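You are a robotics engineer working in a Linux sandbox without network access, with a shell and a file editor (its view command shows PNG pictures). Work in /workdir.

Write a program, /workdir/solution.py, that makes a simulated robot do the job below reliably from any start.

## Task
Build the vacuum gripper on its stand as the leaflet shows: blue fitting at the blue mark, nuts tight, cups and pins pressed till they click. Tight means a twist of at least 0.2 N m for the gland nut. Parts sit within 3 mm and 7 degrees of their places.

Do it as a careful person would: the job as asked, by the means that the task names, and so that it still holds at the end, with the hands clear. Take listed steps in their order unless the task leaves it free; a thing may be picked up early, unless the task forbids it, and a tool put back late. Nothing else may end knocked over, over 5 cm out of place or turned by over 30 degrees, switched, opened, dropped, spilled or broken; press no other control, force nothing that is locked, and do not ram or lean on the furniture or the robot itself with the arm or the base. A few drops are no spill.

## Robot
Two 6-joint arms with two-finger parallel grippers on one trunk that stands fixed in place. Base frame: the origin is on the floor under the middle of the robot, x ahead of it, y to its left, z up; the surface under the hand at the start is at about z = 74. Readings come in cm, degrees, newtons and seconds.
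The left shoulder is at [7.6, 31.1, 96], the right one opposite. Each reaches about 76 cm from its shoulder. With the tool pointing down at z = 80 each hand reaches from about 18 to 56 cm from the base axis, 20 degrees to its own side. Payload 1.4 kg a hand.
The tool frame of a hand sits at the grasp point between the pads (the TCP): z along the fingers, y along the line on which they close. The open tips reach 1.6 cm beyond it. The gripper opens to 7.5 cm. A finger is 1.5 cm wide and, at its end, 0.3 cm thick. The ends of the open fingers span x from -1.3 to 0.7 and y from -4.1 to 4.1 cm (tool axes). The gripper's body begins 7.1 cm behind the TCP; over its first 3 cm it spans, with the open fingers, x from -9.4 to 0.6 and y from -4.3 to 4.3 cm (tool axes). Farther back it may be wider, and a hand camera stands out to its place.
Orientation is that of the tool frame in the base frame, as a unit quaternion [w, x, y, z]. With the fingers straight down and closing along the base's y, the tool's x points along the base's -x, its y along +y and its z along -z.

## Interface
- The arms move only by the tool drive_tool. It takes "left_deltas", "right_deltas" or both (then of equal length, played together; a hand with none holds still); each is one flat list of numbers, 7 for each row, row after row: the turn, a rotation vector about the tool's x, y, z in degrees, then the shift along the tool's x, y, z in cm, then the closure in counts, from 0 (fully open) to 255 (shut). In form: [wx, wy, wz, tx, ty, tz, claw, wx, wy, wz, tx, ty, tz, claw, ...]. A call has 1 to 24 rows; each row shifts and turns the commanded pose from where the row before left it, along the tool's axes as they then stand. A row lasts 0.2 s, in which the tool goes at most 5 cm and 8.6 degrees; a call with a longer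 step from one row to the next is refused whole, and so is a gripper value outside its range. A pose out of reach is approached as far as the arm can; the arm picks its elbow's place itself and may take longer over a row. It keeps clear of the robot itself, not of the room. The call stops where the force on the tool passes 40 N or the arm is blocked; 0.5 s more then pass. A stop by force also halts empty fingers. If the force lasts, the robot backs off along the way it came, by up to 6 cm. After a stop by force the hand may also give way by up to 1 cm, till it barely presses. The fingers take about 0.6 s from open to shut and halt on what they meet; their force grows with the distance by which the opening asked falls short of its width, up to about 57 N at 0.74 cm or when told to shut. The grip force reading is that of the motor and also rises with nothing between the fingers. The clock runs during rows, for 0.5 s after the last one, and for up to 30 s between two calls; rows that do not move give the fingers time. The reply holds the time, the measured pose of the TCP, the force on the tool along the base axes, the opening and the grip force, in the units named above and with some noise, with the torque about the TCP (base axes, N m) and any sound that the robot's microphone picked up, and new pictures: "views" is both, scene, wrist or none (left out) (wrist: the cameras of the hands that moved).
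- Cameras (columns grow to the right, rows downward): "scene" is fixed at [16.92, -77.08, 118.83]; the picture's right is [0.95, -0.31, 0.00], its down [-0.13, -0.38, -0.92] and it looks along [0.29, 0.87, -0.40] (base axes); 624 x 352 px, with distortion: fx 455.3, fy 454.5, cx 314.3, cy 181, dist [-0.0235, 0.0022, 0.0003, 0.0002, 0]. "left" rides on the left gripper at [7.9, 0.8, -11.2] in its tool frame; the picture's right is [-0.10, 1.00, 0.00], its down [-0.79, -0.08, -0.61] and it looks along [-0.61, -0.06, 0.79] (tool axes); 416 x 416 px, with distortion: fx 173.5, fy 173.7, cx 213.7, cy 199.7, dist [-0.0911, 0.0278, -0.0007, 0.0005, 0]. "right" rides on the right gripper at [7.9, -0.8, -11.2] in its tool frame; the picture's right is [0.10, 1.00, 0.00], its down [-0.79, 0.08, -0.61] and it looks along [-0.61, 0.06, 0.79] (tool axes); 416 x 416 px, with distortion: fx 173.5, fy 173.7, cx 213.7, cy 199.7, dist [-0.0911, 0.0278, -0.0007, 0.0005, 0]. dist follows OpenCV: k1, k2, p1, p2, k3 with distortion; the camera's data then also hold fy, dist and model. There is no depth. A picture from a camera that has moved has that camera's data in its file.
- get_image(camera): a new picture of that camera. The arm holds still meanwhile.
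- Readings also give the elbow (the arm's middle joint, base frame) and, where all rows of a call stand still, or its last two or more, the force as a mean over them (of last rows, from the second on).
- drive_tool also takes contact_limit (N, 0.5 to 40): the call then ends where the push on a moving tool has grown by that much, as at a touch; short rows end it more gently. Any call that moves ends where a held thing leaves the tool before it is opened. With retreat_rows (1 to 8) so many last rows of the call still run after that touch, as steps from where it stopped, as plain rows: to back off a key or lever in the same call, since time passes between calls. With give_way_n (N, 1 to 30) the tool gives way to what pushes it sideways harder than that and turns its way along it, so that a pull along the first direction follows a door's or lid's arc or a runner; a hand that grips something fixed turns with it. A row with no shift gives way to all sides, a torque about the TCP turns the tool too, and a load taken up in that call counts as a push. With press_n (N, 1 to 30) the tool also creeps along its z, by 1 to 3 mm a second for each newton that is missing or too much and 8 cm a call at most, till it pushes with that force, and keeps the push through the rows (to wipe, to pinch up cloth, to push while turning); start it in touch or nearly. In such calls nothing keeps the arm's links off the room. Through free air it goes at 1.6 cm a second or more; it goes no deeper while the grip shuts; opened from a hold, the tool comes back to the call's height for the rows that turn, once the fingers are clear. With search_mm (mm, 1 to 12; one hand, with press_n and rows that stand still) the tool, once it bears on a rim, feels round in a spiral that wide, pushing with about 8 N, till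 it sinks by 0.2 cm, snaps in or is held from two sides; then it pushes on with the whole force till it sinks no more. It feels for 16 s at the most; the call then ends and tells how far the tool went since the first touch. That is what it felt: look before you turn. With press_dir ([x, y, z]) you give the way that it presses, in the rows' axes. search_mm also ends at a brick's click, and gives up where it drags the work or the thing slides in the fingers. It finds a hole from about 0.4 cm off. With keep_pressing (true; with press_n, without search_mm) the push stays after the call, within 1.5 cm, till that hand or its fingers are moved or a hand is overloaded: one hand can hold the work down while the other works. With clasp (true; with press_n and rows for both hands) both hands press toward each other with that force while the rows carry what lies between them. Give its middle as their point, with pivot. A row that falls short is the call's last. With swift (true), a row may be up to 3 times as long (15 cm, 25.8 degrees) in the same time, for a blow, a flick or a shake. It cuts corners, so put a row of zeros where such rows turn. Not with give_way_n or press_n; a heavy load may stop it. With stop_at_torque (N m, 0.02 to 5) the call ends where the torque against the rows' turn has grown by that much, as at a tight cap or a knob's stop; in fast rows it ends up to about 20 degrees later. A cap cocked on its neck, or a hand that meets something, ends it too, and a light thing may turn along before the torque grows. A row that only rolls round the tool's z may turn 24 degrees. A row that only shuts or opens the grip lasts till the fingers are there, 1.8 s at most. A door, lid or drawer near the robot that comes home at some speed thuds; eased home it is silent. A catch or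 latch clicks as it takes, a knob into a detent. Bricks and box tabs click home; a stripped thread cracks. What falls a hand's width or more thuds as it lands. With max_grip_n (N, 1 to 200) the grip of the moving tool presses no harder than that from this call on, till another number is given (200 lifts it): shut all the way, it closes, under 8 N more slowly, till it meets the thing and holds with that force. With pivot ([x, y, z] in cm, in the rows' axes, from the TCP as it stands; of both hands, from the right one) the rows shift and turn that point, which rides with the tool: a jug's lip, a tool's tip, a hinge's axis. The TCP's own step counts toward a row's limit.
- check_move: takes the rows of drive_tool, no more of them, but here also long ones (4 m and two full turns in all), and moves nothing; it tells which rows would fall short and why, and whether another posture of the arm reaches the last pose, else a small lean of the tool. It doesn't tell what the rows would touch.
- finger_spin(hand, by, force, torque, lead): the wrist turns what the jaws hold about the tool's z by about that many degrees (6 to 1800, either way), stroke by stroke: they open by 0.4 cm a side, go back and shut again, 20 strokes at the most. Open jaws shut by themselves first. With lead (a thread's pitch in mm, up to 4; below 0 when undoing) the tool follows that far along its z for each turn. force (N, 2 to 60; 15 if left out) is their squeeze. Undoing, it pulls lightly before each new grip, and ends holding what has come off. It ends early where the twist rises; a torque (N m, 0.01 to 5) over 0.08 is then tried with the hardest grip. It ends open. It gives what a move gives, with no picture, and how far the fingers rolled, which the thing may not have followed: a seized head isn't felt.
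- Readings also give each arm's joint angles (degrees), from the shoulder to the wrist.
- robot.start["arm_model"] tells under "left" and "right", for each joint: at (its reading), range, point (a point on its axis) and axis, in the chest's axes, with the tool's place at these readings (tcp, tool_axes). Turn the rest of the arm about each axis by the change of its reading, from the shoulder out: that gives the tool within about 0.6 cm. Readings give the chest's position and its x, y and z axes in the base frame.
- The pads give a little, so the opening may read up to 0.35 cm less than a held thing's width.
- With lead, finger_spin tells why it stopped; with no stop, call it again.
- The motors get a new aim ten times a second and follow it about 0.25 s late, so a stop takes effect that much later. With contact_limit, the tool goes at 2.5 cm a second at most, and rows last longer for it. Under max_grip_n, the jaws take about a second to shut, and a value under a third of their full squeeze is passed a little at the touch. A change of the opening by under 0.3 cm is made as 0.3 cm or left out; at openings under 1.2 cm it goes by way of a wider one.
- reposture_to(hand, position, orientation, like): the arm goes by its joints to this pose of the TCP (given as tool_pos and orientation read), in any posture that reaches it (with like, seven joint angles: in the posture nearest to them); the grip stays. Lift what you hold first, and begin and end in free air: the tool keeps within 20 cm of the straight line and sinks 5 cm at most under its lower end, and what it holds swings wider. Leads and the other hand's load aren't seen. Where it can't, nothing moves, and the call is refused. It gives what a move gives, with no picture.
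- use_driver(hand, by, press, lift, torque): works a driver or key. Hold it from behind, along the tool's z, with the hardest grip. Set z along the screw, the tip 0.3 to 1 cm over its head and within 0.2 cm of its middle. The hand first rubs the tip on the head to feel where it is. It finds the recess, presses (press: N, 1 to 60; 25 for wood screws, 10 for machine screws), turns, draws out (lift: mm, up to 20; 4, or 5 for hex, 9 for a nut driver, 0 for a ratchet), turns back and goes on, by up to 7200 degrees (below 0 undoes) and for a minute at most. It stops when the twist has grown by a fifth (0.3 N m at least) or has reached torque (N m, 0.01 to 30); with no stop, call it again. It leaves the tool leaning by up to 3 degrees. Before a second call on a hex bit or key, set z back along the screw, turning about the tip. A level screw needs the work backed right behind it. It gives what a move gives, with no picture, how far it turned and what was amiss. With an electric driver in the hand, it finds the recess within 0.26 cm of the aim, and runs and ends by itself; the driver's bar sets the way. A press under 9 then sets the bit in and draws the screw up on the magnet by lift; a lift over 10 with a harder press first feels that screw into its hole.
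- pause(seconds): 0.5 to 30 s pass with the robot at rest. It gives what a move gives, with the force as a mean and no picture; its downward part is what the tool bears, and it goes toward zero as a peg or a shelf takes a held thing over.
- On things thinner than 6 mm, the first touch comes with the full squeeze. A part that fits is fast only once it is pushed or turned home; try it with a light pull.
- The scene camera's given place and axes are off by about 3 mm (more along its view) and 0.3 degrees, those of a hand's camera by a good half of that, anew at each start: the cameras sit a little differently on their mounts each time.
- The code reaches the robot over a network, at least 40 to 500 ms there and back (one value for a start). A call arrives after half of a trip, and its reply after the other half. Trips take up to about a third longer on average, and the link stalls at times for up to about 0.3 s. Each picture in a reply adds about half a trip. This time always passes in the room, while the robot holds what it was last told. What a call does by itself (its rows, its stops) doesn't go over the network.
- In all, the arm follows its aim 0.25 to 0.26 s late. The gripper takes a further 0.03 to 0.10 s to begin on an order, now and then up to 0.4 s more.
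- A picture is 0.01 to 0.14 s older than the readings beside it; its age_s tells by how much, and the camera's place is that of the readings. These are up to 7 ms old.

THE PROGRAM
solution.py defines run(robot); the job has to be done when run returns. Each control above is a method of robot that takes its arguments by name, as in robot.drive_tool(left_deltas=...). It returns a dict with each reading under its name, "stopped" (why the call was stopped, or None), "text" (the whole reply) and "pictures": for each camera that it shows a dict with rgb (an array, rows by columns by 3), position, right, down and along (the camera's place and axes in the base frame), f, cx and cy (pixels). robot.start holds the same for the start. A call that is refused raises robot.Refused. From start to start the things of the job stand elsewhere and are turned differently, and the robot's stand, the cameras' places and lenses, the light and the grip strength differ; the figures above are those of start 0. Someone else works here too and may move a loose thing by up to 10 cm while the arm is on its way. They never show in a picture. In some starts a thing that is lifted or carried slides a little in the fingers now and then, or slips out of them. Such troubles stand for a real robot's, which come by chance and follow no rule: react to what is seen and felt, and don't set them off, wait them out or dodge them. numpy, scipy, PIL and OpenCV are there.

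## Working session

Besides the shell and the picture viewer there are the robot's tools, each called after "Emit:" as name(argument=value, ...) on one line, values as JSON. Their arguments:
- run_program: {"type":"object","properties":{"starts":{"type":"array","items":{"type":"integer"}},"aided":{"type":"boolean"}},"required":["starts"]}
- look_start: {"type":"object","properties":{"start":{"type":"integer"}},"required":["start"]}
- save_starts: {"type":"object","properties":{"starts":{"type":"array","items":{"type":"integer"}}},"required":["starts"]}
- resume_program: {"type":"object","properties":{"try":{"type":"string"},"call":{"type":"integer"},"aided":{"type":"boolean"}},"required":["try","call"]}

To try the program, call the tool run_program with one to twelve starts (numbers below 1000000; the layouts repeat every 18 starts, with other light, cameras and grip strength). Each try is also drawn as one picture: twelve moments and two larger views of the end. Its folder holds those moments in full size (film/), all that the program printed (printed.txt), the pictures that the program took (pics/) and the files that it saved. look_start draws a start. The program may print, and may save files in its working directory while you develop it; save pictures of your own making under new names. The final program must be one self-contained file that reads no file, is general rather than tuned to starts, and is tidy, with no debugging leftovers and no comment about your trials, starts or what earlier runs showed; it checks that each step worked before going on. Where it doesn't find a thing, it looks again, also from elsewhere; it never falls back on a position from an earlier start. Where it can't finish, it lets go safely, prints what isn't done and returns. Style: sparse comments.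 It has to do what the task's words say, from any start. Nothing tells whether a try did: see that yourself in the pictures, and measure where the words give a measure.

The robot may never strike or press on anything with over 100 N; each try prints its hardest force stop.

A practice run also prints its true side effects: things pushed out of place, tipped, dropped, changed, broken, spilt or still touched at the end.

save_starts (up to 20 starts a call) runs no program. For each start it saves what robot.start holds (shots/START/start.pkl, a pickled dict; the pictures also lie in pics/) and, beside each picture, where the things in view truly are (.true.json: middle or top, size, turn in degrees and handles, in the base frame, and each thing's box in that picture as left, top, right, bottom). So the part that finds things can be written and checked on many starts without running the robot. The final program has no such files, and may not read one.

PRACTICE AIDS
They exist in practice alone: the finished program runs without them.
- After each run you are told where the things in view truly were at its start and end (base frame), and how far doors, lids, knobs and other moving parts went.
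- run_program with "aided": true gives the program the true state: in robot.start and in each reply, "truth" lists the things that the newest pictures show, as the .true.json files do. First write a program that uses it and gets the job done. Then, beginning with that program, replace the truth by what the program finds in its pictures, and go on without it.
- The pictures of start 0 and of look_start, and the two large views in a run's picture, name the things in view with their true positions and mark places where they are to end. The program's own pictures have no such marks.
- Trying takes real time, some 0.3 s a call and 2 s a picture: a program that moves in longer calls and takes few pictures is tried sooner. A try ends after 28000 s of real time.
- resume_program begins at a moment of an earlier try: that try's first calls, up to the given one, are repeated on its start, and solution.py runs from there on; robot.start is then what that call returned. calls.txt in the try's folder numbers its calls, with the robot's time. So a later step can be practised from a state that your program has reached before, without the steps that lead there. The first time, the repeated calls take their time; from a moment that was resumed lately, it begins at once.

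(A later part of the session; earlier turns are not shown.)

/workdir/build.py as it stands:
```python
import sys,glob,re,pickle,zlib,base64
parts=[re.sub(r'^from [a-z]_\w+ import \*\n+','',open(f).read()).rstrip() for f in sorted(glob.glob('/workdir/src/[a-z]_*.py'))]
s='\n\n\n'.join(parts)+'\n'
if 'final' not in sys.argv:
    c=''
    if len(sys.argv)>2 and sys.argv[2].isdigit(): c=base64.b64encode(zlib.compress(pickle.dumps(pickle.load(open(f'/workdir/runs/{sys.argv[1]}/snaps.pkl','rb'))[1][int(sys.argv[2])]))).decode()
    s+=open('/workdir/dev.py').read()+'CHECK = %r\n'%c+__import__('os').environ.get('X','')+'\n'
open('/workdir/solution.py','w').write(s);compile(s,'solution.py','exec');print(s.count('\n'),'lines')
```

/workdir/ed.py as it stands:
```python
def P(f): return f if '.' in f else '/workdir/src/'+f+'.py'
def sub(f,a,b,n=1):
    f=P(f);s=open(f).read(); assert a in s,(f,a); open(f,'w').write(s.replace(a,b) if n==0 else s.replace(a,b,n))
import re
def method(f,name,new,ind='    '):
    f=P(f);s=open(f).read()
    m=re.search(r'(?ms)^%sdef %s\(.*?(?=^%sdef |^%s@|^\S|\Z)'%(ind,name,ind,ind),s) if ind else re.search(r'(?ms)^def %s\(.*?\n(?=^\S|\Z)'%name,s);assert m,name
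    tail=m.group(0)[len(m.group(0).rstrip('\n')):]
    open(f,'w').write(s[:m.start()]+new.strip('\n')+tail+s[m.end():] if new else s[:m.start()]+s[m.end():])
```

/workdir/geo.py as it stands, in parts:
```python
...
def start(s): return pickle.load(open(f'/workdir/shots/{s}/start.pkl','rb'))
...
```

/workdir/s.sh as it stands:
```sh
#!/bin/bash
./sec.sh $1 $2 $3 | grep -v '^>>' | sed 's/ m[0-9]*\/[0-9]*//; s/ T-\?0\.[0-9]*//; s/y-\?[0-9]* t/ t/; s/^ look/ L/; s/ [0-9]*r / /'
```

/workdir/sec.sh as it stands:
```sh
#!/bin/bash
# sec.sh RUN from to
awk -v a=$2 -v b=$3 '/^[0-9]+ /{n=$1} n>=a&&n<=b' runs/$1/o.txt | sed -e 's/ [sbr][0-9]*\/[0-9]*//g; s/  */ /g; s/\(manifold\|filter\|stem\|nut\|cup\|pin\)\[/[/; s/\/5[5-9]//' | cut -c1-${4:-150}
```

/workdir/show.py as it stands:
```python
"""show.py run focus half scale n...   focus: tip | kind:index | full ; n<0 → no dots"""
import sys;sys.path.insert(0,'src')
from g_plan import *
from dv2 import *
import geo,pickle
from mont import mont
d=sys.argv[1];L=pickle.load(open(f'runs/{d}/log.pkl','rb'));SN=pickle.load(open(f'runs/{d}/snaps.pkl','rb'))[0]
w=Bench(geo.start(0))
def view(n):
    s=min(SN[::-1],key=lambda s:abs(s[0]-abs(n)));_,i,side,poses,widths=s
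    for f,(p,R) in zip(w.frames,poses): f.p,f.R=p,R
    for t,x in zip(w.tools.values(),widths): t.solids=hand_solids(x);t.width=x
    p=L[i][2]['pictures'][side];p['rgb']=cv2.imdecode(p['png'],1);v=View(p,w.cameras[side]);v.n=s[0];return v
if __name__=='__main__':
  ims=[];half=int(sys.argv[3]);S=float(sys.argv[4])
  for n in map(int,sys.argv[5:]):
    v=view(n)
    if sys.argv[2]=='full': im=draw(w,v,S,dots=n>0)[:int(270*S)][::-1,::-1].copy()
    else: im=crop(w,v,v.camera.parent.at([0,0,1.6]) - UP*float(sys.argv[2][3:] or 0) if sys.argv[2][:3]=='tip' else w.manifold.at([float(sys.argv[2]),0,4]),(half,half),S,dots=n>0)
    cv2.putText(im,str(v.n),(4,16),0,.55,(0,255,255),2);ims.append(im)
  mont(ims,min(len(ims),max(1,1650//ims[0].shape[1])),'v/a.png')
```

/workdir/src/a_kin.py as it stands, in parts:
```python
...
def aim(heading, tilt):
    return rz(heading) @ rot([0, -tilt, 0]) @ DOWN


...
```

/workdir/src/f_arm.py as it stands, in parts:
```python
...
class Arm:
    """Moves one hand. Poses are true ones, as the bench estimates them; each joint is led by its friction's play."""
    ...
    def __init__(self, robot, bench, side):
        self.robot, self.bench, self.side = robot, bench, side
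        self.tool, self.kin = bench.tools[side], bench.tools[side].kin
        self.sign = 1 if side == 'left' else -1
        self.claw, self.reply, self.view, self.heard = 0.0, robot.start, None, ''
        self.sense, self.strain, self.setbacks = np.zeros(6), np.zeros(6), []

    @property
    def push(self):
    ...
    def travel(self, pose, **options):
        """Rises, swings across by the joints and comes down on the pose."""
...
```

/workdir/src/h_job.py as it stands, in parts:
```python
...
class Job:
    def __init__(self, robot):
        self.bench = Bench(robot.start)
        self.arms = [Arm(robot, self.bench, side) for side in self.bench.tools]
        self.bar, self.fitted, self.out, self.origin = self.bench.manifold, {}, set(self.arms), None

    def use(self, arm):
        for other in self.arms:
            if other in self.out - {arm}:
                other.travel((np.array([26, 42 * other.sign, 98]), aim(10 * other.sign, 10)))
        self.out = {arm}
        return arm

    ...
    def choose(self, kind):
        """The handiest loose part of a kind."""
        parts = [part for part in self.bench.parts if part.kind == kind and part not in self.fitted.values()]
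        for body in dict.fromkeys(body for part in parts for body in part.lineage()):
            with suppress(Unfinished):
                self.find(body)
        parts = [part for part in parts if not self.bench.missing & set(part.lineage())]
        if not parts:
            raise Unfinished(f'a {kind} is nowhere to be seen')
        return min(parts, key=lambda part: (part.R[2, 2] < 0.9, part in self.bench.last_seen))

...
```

```bash
cd /workdir; export OMP_NUM_THREADS=1; ./s.sh 028_start107 100 150 | cut -c1-110; ./s.sh 028_start107 230 256 | cut -c1-110; python show.py 028_start107 tip 45 4 102 106 107 109 116 118 125 200
```

```text
100 l [41.93 -10.70 85.73] F[0 -1 -4] w2.00/0 ~[-.5 -.5 -.1] t0
 L [.01 .00 .02] [3.08 .00 .70][-.0 .0]0/0
101 l [27.44 41.33 98.05] F[4 0 2] w2.00/0 ~[-.5 -.5 -.1] t0
102 l [25.41 41.76 98.05] F[4 2 2] w2.00/0 ~[-.5 -.5 -.1] t0
103 1r [25.54 -41.64 97.81] F[-2 1 -2] w2.59/0 ~[-.5 -.5 -.1] t0
104 24r [42.10 9.09 85.15] F[-8 -9 -0] w2.59/0 ~[-.5 -.5 -.1] t0
105 4r [40.39 11.85 82.52] F[-0 0 2] w2.59/0 ~[-.5 -.5 -.1] t0
 L [-.14 .12 -.07] [3.08 .00 .70][-.0 .0]0/0
106 5r [39.37 11.75 79.11] F[2 0 2] w2.59/0 ~[-.6 -.5 -.1] t0
 L [.19 -.16 -.00] [3.08 .00 .70][-.0 -.0]0/0
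107 3r [39.53 11.92 78.59] F[2 0 2] w2.59/0 ~[-.6 -.5 -.1] t0
108 3r [39.59 12.05 78.04] F[-6 -9 1] w2.59/0 ~[-.6 -.5 -.1] t0
109 3r [39.31 11.80 77.75] F[2 2 -3] w2.59/0 ~[-.6 -.5 -.1] t0
110 2r [39.31 11.84 77.74] F[7 7 -1] w0.82/50 ~[-.6 -.5 -.1] t0
111 5r [-20.45 -2.67 2.65][-.2 -.5] F[1 0 -3] w0.82/50 ~[-.5 -.8 .1] t0
 L [-.00 .00 -.02] [-20.48 -2.63 2.69][.1 -.6]56/8
112 14r [9.01 .22 5.72][.3 -1.7] F[5 2 -1] w0.82/51 ~[-.6 -.4 .1] t1
 L [.06 -.01 .04] [9.01 .31 5.84][.5 -2.1]77/8
113 4r [9.17 .07 4.36][.2 -.2] F[-5 0 1] w0.82/51 ~[-.8 -.5 -.1] t1
114 3r [9.20 .11 3.76][.2 -.3] F[-0 1 3] w0.82/51 ~[-.7 -.5 -.0] t1
 L [-.05 .11 -.01] [9.08 .06 3.75][.3 -.3]56/5
115 3r [9.16 .04 3.44][.3 -.3] F[-0 1 2] w0.82/50 ~[-.6 -.5 -.0] t1
116 7r [9.19 .07 2.98][.3 -.3] F[-2 1 5] w0.82/51 ~[-.7 -.5 .0] t1
117 7r [9.15 .18 3.05][.4 -.7] F[0 0 16] w0.82/51 ~[-.6 -.6 -.1] t1
 L [-.10 .01 -.07] [9.14 .08 2.97][.3 -.4]98/3
119 3r [9.13 .25 3.08][.2 -.2] F[-6 -2 2] w0.82/50 ~[-.6 -.5 .0] t1
120 3r [9.13 .18 4.44][.3 -.4] F[1 -1 -4] w0.82/51 ~[-.6 -.5 -.0] t1
 L [.01 .03 .00] [9.10 .19 4.45][.4 -.5]77/8
121 1r [9.30 -.09 4.29][.4 -.3] F[6 3 -2] w0.82/51 ~[-.7 -.4 .0] t1
122 3r [9.23 .14 3.95][.6 -.7] F[0 1 3] w0.82/50 ~[-.7 -.5 -.0] t1
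 L [.01 .08 .02] [9.15 .14 3.97][.6 -.8]83/4
123 3r [9.21 -.05 3.46][.6 -.7] F[-1 0 3] w0.82/50 ~[-.6 -.5 -.0] t1
124 7r [9.31 -.06 2.93][.5 -.7] F[1 -0 4] w0.82/50 ~[-.6 -.5 -.0] t1
125 7r [9.30 .05 2.94][.7 -.9] F[-6 -1 16] w0.82/51 ~[-.6 -.6 -.0] t1
 L [-.09 .01 -.05] [9.30 -.05 2.89][.6 -.7]96/3
127 3r [9.34 -.05 2.86][.6 -.6] F[-5 -1 1] w0.82/51 ~[-.6 -.5 .1] t1
128 4r [9.33 .04 4.56][.6 -.6] F[1 -0 -4] w0.82/51 ~[-.6 -.5 .1] t1
 L [-.01 .05 .02] [9.27 .04 4.58][.7 -.7]75/8
129 1r [9.11 .15 4.44][.9 -.7] F[-6 -2 1] w0.82/51 ~[-.5 -.5 -.0] t1
130 3r [9.06 .34 3.73][1.0 -1.1] F[0 -0 2] w0.82/51 ~[-.6 -.5 -.0] t1
 L [.01 -.03 -.01] [9.08 .35 3.72][1.0 -1.1]78/5
131 3r [9.09 .27 3.39][1.1 -1.1] F[-2 -1 3] w0.82/51 ~[-.6 -.5 .0] t1
132 7r [9.10 .33 3.04][1.1 -1.2] F[3 0 6] w0.82/50 ~[-.6 -.6 -.0] t1
 L [-.01 .01 -.02] [9.09 .32 3.02][1.1 -1.1]34/8
134 7r [9.05 .40 3.02][1.2 -1.4] F[-3 -2 16] w0.82/50 ~[-.5 -.5 .0] t1
 L [-.06 -.02 -.00] [9.08 .34 3.01][1.1 -1.3]34/8
136 3r [9.01 .67 3.11][1.2 -1.5] F[-2 -0 -1] w0.82/51 ~[-.6 -.5 .0] t1
137 3r [9.05 .47 4.50][1.1 -1.2] F[0 0 -3] w0.82/51 ~[-.5 -.5 .0] t1
 L [.04 .02 .02] [9.02 .51 4.53][1.2 -1.3]76/8
138 2r [9.34 -.10 4.34][1.0 -1.4] F[6 2 -2] w0.82/50 ~[-.6 -.5 -.0] t0
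139 3r [9.29 -.05 3.87][1.1 -1.8] F[0 -0 3] w0.82/50 ~[-.6 -.5 -.1] t1
 L [-.03 .01 -.03] [9.28 -.08 3.84][1.0 -1.7]71/6
140 3r [9.20 -.17 3.34][.7 -.7] F[0 -0 2] w0.82/51 ~[-.5 -.5 -.0] t1
141 7r [9.20 -.06 2.97][.7 -.9] F[-2 -1 4] w0.82/51 ~[-.6 -.5 .0] t1
142 7r [9.18 .02 2.93][.8 -1.2] F[-2 0 16] w0.82/51 ~[-.6 -.5 -.0] t1
 L [-.07 -.02 -.03] [9.20 -.05 2.90][.8 -1.0]96/3
144 3r [9.13 .04 2.96][.7 -.9] F[-5 -2 1] w0.82/50 ~[-.5 -.5 -.0] t1
145 3r [9.12 .17 4.54][.8 -1.0] F[0 1 -5] w0.82/51 ~[-.6 -.5 -.0] t1
 L [.01 .01 .02] [9.11 .18 4.56][.8 -1.1]76/8
146 1r [9.08 .29 4.41][.9 -1.4] F[1 0 3] w0.82/50 ~[-.6 -.5 .0] t0
147 3r [9.15 .12 3.82][.9 -1.4] F[-0 -0 3] w0.82/50 ~[-.5 -.4 .0] t0
 L [.00 .01 -.00] [9.15 .12 3.81][.9 -1.5]96/3
148 3r [9.14 .16 3.47][1.0 -1.6] F[-0 -0 3] w0.82/50 ~[-.5 -.5 -.1] t0
149 7r [9.14 .16 3.01][.9 -1.6] F[-5 -1 6] w0.82/51 ~[-.5 -.5 .0] t0
 L [-.02 .00 -.03] [9.14 .14 2.98][.9 -1.5]97/3
230 18r [33.08 -13.80 82.84] F[-2 -1 2] w7.47/0 
 L [.02 .02 .06] [-4.36 -542.31 -8.49][.0 -.6]0/0 !filter[27.8 -13.6 74.6] t0
!! found filter [28.3 -14.1 74.6] [-.00 -.00 1.00] @230 ~[-.5 -.5 .0] t0
231 1r [33.21 -13.77 82.89] F[-1 -0 1] w2.60/0 ~[-.5 -.5 .0] t0
232 15r [28.11 -14.72 80.52] F[0 -1 3] w2.60/0 ~[-.5 -.5 .0] t0
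 L [.01 -.05 -.02] [6.06 -13.99 -2.73][.1 -.6]87/22
233 5r [28.03 -14.53 77.21] F[1 -1 2] w2.60/0 ~[-.5 -.5 -.0] t0
 L [-.07 -.05 -.04] [6.06 -13.99 -2.73][.1 -.6]85/27
234 3r [28.08 -14.39 76.70] F[-2 -2 3] w2.60/0 ~[-.5 -.5 -.0] t0
235 3r [28.10 -14.38 76.34] F[0 -1 3] w2.60/0 ~[-.5 -.5 -.0] t0
236 2r [28.09 -14.35 76.29] F[-2 -2 4] w0.81/51 ~[-.5 -.5 -.0] t1
237 5r [6.03 -14.15 .65][.3 -.5] F[1 -1 -4] w0.81/50 ~[-.4 -.6 .0] t0
 L [.02 .01 .01] [6.01 -14.12 .66][.4 -.5]86/12
238 14r [8.88 -.17 5.32][.1 -.9] F[-6 -2 0] w0.81/51 ~[-.7 -.6 -.0] t1
 L [-.04 .03 -.01] [8.85 -.21 5.31][.0 -1.0]86/12
239 3r [9.26 .14 4.27][-.1 -1.3] F[-0 1 3] w0.81/51 ~[-.6 -.5 .0] t1
240 3r [9.26 .17 3.85][-.0 -1.5] F[1 -0 2] w0.81/51 ~[-.5 -.5 -.0] t1
 L [.01 -.01 .02] [9.26 .18 3.86][-.0 -1.6]83/9
241 3r [9.33 .02 3.38][-.2 -1.0] F[-4 -1 1] w0.81/51 ~[-.6 -.6 -.1] t1
242 7r [9.31 .07 2.95][-.2 -1.0] F[-2 -0 2] w0.81/51 ~[-.6 -.5 -.0] t1
243 7r [9.29 .07 2.52][-.2 -1.0] F[0 -1 7] w0.81/50 ~[-.6 -.5 -.0] t1
 L [.00 .02 -.02] [9.27 .08 2.48][-.2 -1.2]81/3
245 1r [42.03 -17.40 81.39] F[-1 -0 0] w2.00/0 ~[-.6 -.6 -1.9] t0
246 6r [41.98 -17.41 86.15] F[0 0 -3] w2.00/0 ~[-.5 -.5 -.1] t0
 L [.03 .03 -.01] [9.23 .00 .70][-.0 -.0]0/0
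247 14r [25.52 -41.86 97.95] F[3 -1 2] w2.00/0 ~[-.5 -.5 -.1] t0
248 l [48.53 24.98 82.56] F[1 0 3] w2.79/0 ~[-.5 -.5 -.1] t0
 L [-.03 -.10 -.01] [9.23 -.00 .70][-.0 -.0]0/0
249 l [48.24 24.74 79.30] F[-2 0 3] w2.79/0 ~[-.5 -.5 -.1] t0
 L [-.00 .16 -.01] [9.23 .00 .70][.0 .0]0/0
250 l [48.29 24.58 78.77] F[-2 -0 3] w2.79/0 ~[-.5 -.5 -.1] t0
251 l [48.25 24.41 78.35] F[-0 2 2] w2.79/0 ~[-.5 -.5 -.1] t0
252 l [48.24 24.41 78.31] F[0 0 3] w0.66/51 ~[-.5 -.5 -.1] t0
253 l [-32.62 5.82 1.54][.5 -.4] F[1 -0 -4] w0.66/51 ~[-.5 -1.0 -.1] t1
 L [-.00 -.02 -.02] [-32.60 5.80 1.51][.6 -.2]57/6
254 l [-9.03 .12 5.53][-.5 -.4] F[-8 6 0] w0.66/50 ~[-.5 -.7 .0] t1
 L [-.08 -.05 -.00] [-8.98 .04 5.53][-.5 -.2]39/6
255 l [-9.16 -.02 4.43][-.4 -.3] F[-1 0 3] w0.66/51 ~[-.5 -.7 -.1] t0
256 l [-9.19 -.04 3.64][-.4 -.3] F[-1 -0 3] w0.66/50 ~[-.5 -.6 .0] t0
 L [.02 -.03 .01] [-9.16 -.01 3.67][-.4 -.7]62/5
```

View /workdir/v/a.png

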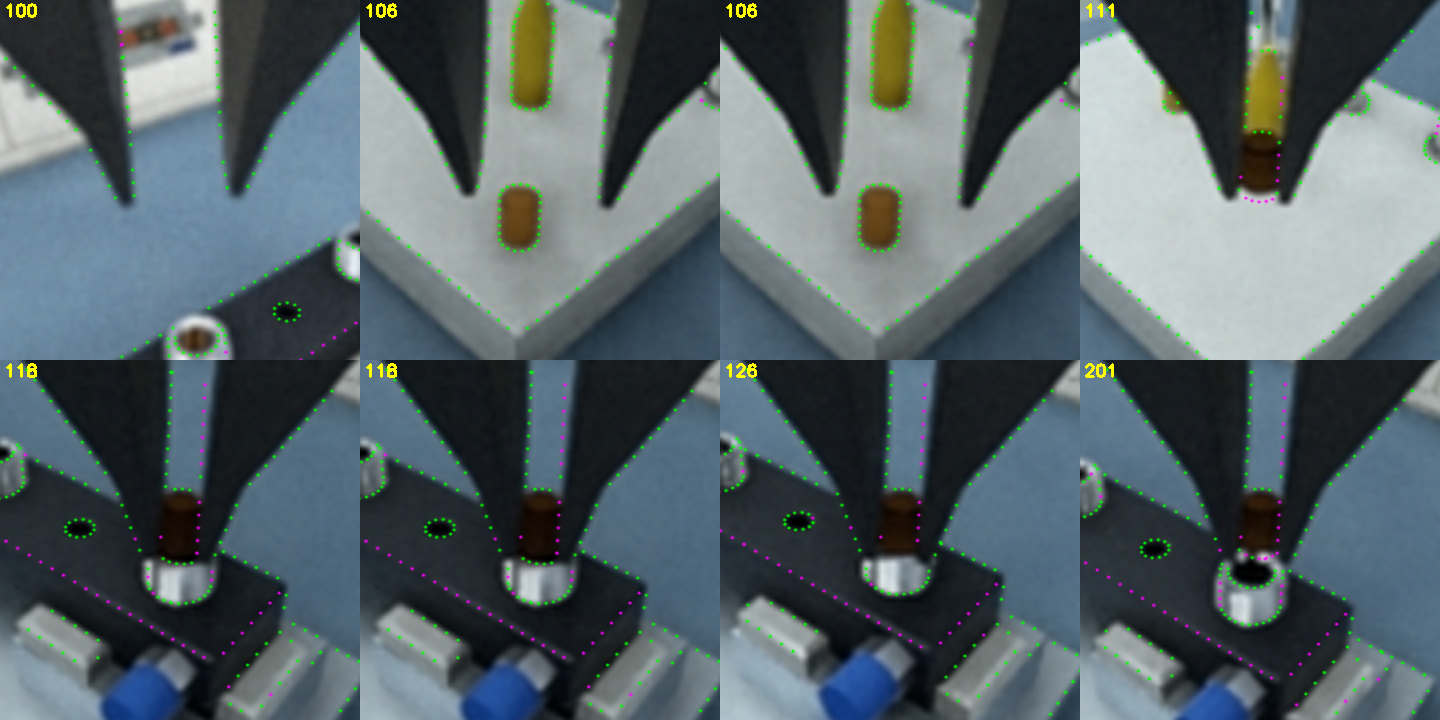

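```bash
cd /workdir; export OMP_NUM_THREADS=1; python - <<'E'
from ed import *
sub('h_job',"""        self.arms = [Arm(robot, self.bench, side) for side in self.bench.tools]
        self.bar, self.fitted, self.out, self.origin = self.bench.manifold, {}, set(self.arms), None

    def use(self, arm):
        for other in self.arms:
            if other in self.out - {arm}:
                other.travel((np.array([26, 42 * other.sign, 98]), aim(10 * other.sign, 10)))
        self.out = {arm}
""","""        self.out = [Arm(robot, self.bench, side) for side in self.bench.tools]
        self.arms = [arm for arm in self.out if not arm.dazzled] or self.out
        self.bar, self.fitted, self.origin = self.bench.manifold, {}, None

    def use(self, arm):
        for other in self.out:
            if other is not arm:
                other.travel((np.array([26, 42 * other.sign, 98]), aim(10 * other.sign, 10)))
        self.out = [arm]
""")
sub('h_job',"(part.R[2, 2] < 0.9, part in self.bench.last_seen)","(part.R[2, 2] < 0.9, part.parent is not None, part in self.bench.last_seen)")
sub('f_arm',"""        self.sense, self.strain, self.setbacks = np.zeros(6), np.zeros(6), []
""","""        self.sense, self.strain, self.setbacks = np.zeros(6), np.zeros(6), []
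        self.dazzled = (robot.start['pictures'][side]['rgb'].min(2) > 245).mean() > 0.5
""")
E
grep -n "self.out" src/*.py dev.py; cat src/d_est.py
```

```text
src/h_job.py:15:        self.out = [Arm(robot, self.bench, side) for side in self.bench.tools]
src/h_job.py:16:        self.arms = [arm for arm in self.out if not arm.dazzled] or self.out
src/h_job.py:20:        for other in self.out:
src/h_job.py:23:        self.out = [arm]
src/h_job.py:345:        for arm in self.out:
src/h_job.py:365:                for arm in self.out:
from c_shapes import *

LEVEL = np.zeros(3), np.eye(3)


class Frame:
    """A pose relative to a parent; its error is part of the world's state."""

    def __init__(self, world, kind, parent, local, spread):
        self.world, self.kind, self.parent, self.local = world, kind, parent, local
        self.solids = SOLIDS.get(kind, [])
        self.slot = world.extend(spread)
        world.frames.append(self)
        self.refresh()

    @property
    def pose(self):
        return self.p, self.R

    def at(self, local):
        return np.asarray(local, float) @ self.R.T + self.p

    def lineage(self):
        return [self] + (self.parent.lineage() if self.parent else [])

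    def refresh(self):
        local = compose(self.local, nudge(self.world.x[self.slot]))
        self.p, self.R = compose(self.parent.pose if self.parent else LEVEL, local)
        self.jacobian = adjoint(self.p, self.R)

    def full_jacobian(self):
        J = np.zeros((6, len(self.world.x)))
        for frame in self.lineage():
            J[:, frame.slot] = frame.jacobian
        return J


class Tool(Frame):
    """The true tool pose: the read one, corrected for offsets, sag, backlash and the arm's mounting."""
    MEAN = [0] * 6 + [0, 0.05, 0, 0.45, 0, 0] + [-0.09, -0.06, 0, -0.03, -0.06, -0.05] + [0] * 18
    DRIFT = np.array([0.09, 0.05, 0.05, 0.06, 0.11, 0.08])
    STRAINED = np.array([0.1, 0.1, 0.1, 0.35, 0.35, 0.4])
    SPREAD = ([0.3, 0.5, 0.5, 2.5, 1.0, 4.0] + [0, 0.04, 0.04, 0.3, 0.3, 0] + [0.05] * 6 + [0.1, 0.1, 0.1, 0.1, 0.7, 0.1]
              + [0.45, 0.45, 0.45, 0.7, 0.7, 0] + list(DRIFT))

    def __init__(self, world, start, side):
        self.side, self.kin = side, Kinematics(start, side)
        self.q, self.lash, self.slip, self.width = self.kin.at, np.zeros(6), LEVEL, None
        self.bound, self.strained, self.load = False, False, 0.0
        super().__init__(world, 'hand', None, None, self.SPREAD)
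        world.x[self.slot] = self.MEAN
        self.read(start)

    def error(self, q):
        p, R, points, axes = self.kin.chain(q)
        centres = np.vstack([(points[1:4] + points[2:5]) / 2, p + R @ [-4.4, 0, -12], p])
        carried = np.array([1.3, 1.0, 0.8, 1.0, -self.load / 9.8]) * (np.array([1, 2, 3, 5, 5]) >= np.arange(6)[:, None])
        moment = carried @ centres - carried.sum(1)[:, None] * points
        torque = 0.098 * (moment[:, 0] * axes[:, 1] - moment[:, 1] * axes[:, 0])
        return np.array([np.ones(6), torque, self.lash, np.radians(q - [15, 40, 80, 55, 90, 0]), np.zeros(6), np.ones(6)])

    def mounting(self):
        foot = self.kin.point[0], np.eye(3)
        return compose(compose(foot, nudge(self.world.x[self.slot][24:30])), invert(foot))

    def refresh(self):
        factors = self.error(self.q)
        p, R, points, axes = self.kin.chain(self.q + (factors * self.world.x[self.slot].reshape(6, 6)).sum(0))
        self.p, self.R = compose(self.mounting(), compose((p, R), self.slip))
        joints = np.vstack([np.radians(np.cross(points, axes)).T, axes.T])
        self.jacobian = np.hstack([joints * f for f in factors])
        self.jacobian[:, 24:30] = adjoint(self.kin.point[0], np.eye(3))

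    def read(self, reply):
        self.reading = read_pose(reply, self.side)
        q, exact = np.array(reply[self.side + '_joint angles'])[self.kin.JOINTS], self.kin.inverse(*self.reading)
        q = exact if exact is not None and np.abs(exact - q).max() < 2 else q
        step, self.q = q - self.q, q
        self.lash = np.clip(self.lash + step / 0.15, -1, 1)
        self.slip = compose(invert(self.kin.forward(q)), self.reading)
        kept = np.exp(-np.abs(step) / 6 - np.abs(step).sum() / 60)
        kept *= 0.7 if self.bound else 0.2 if self.strained else 1
        self.world.fade(np.arange(self.slot.stop - 6, self.slot.stop), kept, self.STRAINED if self.bound else self.DRIFT)
        self.strained, self.load = self.bound, self.bound * max(reply[self.side + '_ft_force'][2] - 3, 0)
        if self.width != reply[self.side + '_gripper_width']:
            self.width = reply[self.side + '_gripper_width']
            self.solids = hand_solids(self.width)

    def pose_at(self, q):
        true = q + (self.error(q) * self.world.x[self.slot].reshape(6, 6)).sum(0)
        return compose(self.mounting(), compose(self.kin.forward(true), self.slip))

    def joints_for(self, pose):
        """The joint readings at which the tool truly has this pose, or None."""
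        true = self.kin.inverse(*compose(invert(self.mounting()), compose(pose, invert(self.slip))))
        q = true
        for _ in range(0 if true is None else 2):
            q = true - (self.error(q) * self.world.x[self.slot].reshape(6, 6)).sum(0)
        return q


class World:
    """Kalman filter over the arms' errors and the poses of all things, fed with outlines seen by the hand cameras."""

    def __init__(self):
        self.x, self.P, self.frames = np.zeros(0), np.zeros((0, 0)), []

    def extend(self, spread):
        self.x = np.r_[self.x, np.zeros(len(spread))]
        self.P = block_diag(self.P, np.diag(np.square(spread)))
        return slice(len(self.x) - len(spread), len(self.x))

    def refresh(self):
        for frame in sorted(self.frames, key=lambda f: len(f.lineage())):
            frame.refresh()

    def save(self):
        return self.x.copy(), self.P.copy(), [(f.parent, f.local) for f in self.frames]

    def restore(self, saved):
        self.x, self.P = saved[0].copy(), saved[1].copy()
        for frame, link in zip(self.frames, saved[2]):
            frame.parent, frame.local = link
        self.refresh()

    def bodies(self, root=None):
        return [f for f in self.frames if f.solids and (root is None or root in f.lineage())]

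    def fade(self, index, kept, spread):
        self.x[index] *= kept
        self.P[index] *= kept[:, None]
        self.P[:, index] *= kept
        self.P[index, index] += (1 - kept ** 2) * np.square(spread)

    def place(self, frame, parent, local, spread):
        frame.parent, frame.local = parent, local
        self.fade(np.r_[frame.slot], np.zeros(6), spread)
        self.refresh()

    def loosen(self, frame, spread, about=None):
        A = np.linalg.solve(frame.jacobian, adjoint(*(about or frame.pose))) * spread
        self.P[frame.slot, frame.slot] += A @ A.T

    def relative(self, frame, other):
        return np.linalg.solve(adjoint(*frame.pose), frame.full_jacobian() - (other.full_jacobian() if other else 0))

    def attach(self, frame, parent):
        T = np.eye(len(self.x))
        T[frame.slot] = self.relative(frame, parent)
        self.P = T @ self.P @ T.T
        self.x[frame.slot] = 0
        frame.parent, frame.local = parent, compose(invert(parent.pose if parent else LEVEL), frame.pose)
        self.refresh()

    def expect(self, frame, other, local, spread):
        """Takes in that the frame has this pose relative to the other one."""
        p, R = compose(invert(frame.pose), compose(other.pose if other else LEVEL, local))
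        H = self.relative(frame, other)
        gain = np.linalg.solve(H @ self.P @ H.T + np.diag(np.square(spread)), H @ self.P).T
        self.x += gain @ np.r_[p, rotvec(R)]
        self.P -= gain @ H @ self.P
        self.refresh()

    def settle(self, view, x):
        self.x = x
        self.refresh()
        view.p, view.R = view.camera.pose

    def linearise(self, view, bodies, edges):
        """For each body: its outline points, their pixels, their rates for a twist of the body, and that twist's rates."""
        for i in np.unique(edges['owner']):
            own, body = edges['owner'] == i, bodies[i]
            X = body.at(edges['local'][own])
            uv = view.project(X + np.eye(4, 3)[:, None] * 1e-3).reshape(4, -1, 2)
            grad = ((uv[:3] - uv[3]) * edges['normal'][own]).sum(2).T * 1e3 @ body.R
            yield body, own, uv[3], np.c_[grad, np.radians(np.cross(edges['local'][own], grad))], self.relative(body, view.camera)

    def search(self, view, bodies, edges, reach=16):
        """The likely state that lays most outlines on colour steps, from random draws."""
        groups = list(self.linearise(view, bodies, edges))
        M = np.vstack([g[4] for g in groups])
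        rates = block_diag(*[g[3] for g in groups])
        values, vectors = np.linalg.eigh(M @ self.P @ M.T)
        vectors = vectors[:, values > 1e-9] / np.sqrt(values[values > 1e-9])
        basis = self.P @ M.T @ vectors
        _, size, modes = np.linalg.svd(rates @ (M @ basis), full_matrices=False)
        basis = basis @ modes[size > 6].T
        if not basis.size:
            return self.x
        moves = (rates @ (M @ basis)).astype(np.float32)
        s, slope, size = scan(view, edges, reach)
        gain = (np.clip(slope / np.maximum(0.6 * size, 15)[:, None], 0, 1) * edges['weight'][:, None]).astype(np.float32)
        rng, best = np.random.default_rng(0), np.zeros((1, basis.shape[1]))
        for scale, blur in ((1.1, 5), (0.5, 4), (0.25, 3), (0.12, 2), (0.06, 1.5)):
            noise = rng.normal(size=(500, best.shape[1])) * scale
            draws = np.vstack([best, best[rng.integers(len(best), size=500)] + noise * (rng.random(noise.shape) < 0.6)])
            index = np.clip((2 * (moves @ draws.T.astype(np.float32) - s[0]) + 0.5).astype(np.int32), 0, len(s) - 1)
            score = np.take_along_axis(gaussian_filter1d(gain, blur), index, 1).sum(0) * blur / 6 - (draws ** 2).sum(1) / 2
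            best = draws[np.argsort(-score)[:8]]
        return self.x + basis @ best[0]

    def model_error(self, view, body, points):
        """How far a fit may be off; a small part's size and foreshortening tell nothing."""
        error = np.diag([0.012] * 3 + [0.06] * 3) ** 2
        if body.kind in LENGTHS:
            ray = unit(body.at(points.mean(0)) - view.p) @ body.R
            nod = 8 * np.cross(ray, UP)
            for twist in (np.r_[ray, 0, 0, 0], np.r_[np.cross(points.mean(0), np.radians(nod)), nod]):
                error += np.outer(twist, twist)
        return error

    def observe(self, view, ignore=frozenset()):
        """Updates the state from a picture; gives for each body the share and the amount of its outline that is expected."""
        bodies, prior = self.bodies(), self.x.copy()
        wanted = [b for b in bodies if not ignore & set(b.lineage()) and (b.kind != 'hand' or b is view.camera.parent)]
        self.settle(view, prior)
        H, fits = np.zeros_like(self.P), {}
        for reach in (0, 4, 2):
            edges = outlines(view, bodies, wanted, 3.0 if reach else 5.0)
            if len(edges['uv']) < 5:
                break
            if not reach:
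                self.settle(view, self.search(view, bodies, edges))
                continue
            edges = measure(view, edges, reach)
            for width in (2.0, 1.2, 0.9) if reach > 2 else (0.8, 0.7):
                H, pull, bloom = np.zeros_like(self.P), np.zeros_like(prior), np.eye(len(prior))[view.camera.bloom]
                for body, own, uv, rates, M in self.linearise(view, bodies, edges):
                    contrast, trust = edges['contrast'][own], edges['trust'][own]
                    misfit = ((edges['found'][own] - uv) * edges['normal'][own]).sum(1) - contrast * (0.65 + bloom @ self.x)
                    amount = (edges['weight'][own] ** 2).sum()
                    fits[body] = (trust * np.exp(-0.5 * (misfit / 0.8) ** 2)) @ edges['weight'][own] / amount, amount
                    weight = trust / (1 + (misfit / width) ** 2) ** 2 * (0.3 if body.kind == 'hand' else 4)
                    weight *= reach > 2 or fits[body][0] > 0.25
                    rates, M = np.c_[rates, contrast], np.vstack([M, bloom])
                    info = rates.T @ (rates * weight[:, None])
                    damp = M.T @ np.linalg.inv(np.eye(7) + info @ block_diag(self.model_error(view, body, edges['local'][own]), 0.02))
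                    H += damp @ info @ M
                    pull += damp @ (rates.T @ (weight * misfit))
                self.settle(view, prior + self.P @ np.linalg.solve(np.eye(len(prior)) + H @ self.P, pull + H @ (self.x - prior)))
        P = np.linalg.solve(np.eye(len(prior)) + self.P @ H, self.P)
        self.P = (P + P.T) / 2
        view.fits = defaultdict(lambda: (0.0, 0.0), fits)


def hand_camera(world, tool):
    sign = 1 if tool.side == 'left' else -1
    axes = np.array([[-0.0974 * sign, 0.9952, 0], [-0.787, -0.077 * sign, -0.612], [-0.6092, -0.0597 * sign, 0.7908]])
    mount = np.array([7.9, 0.776 * sign, -11.287]), Rotation.from_matrix(axes.T).as_matrix()
    camera = Frame(world, 'camera', tool, mount, [0.17] * 3 + [0.2] * 3)
    camera.bloom, camera.mat = world.extend([0.3]), None
    return camera
```

```bash
cd /workdir; python build.py
```

```text
1793 lines
```

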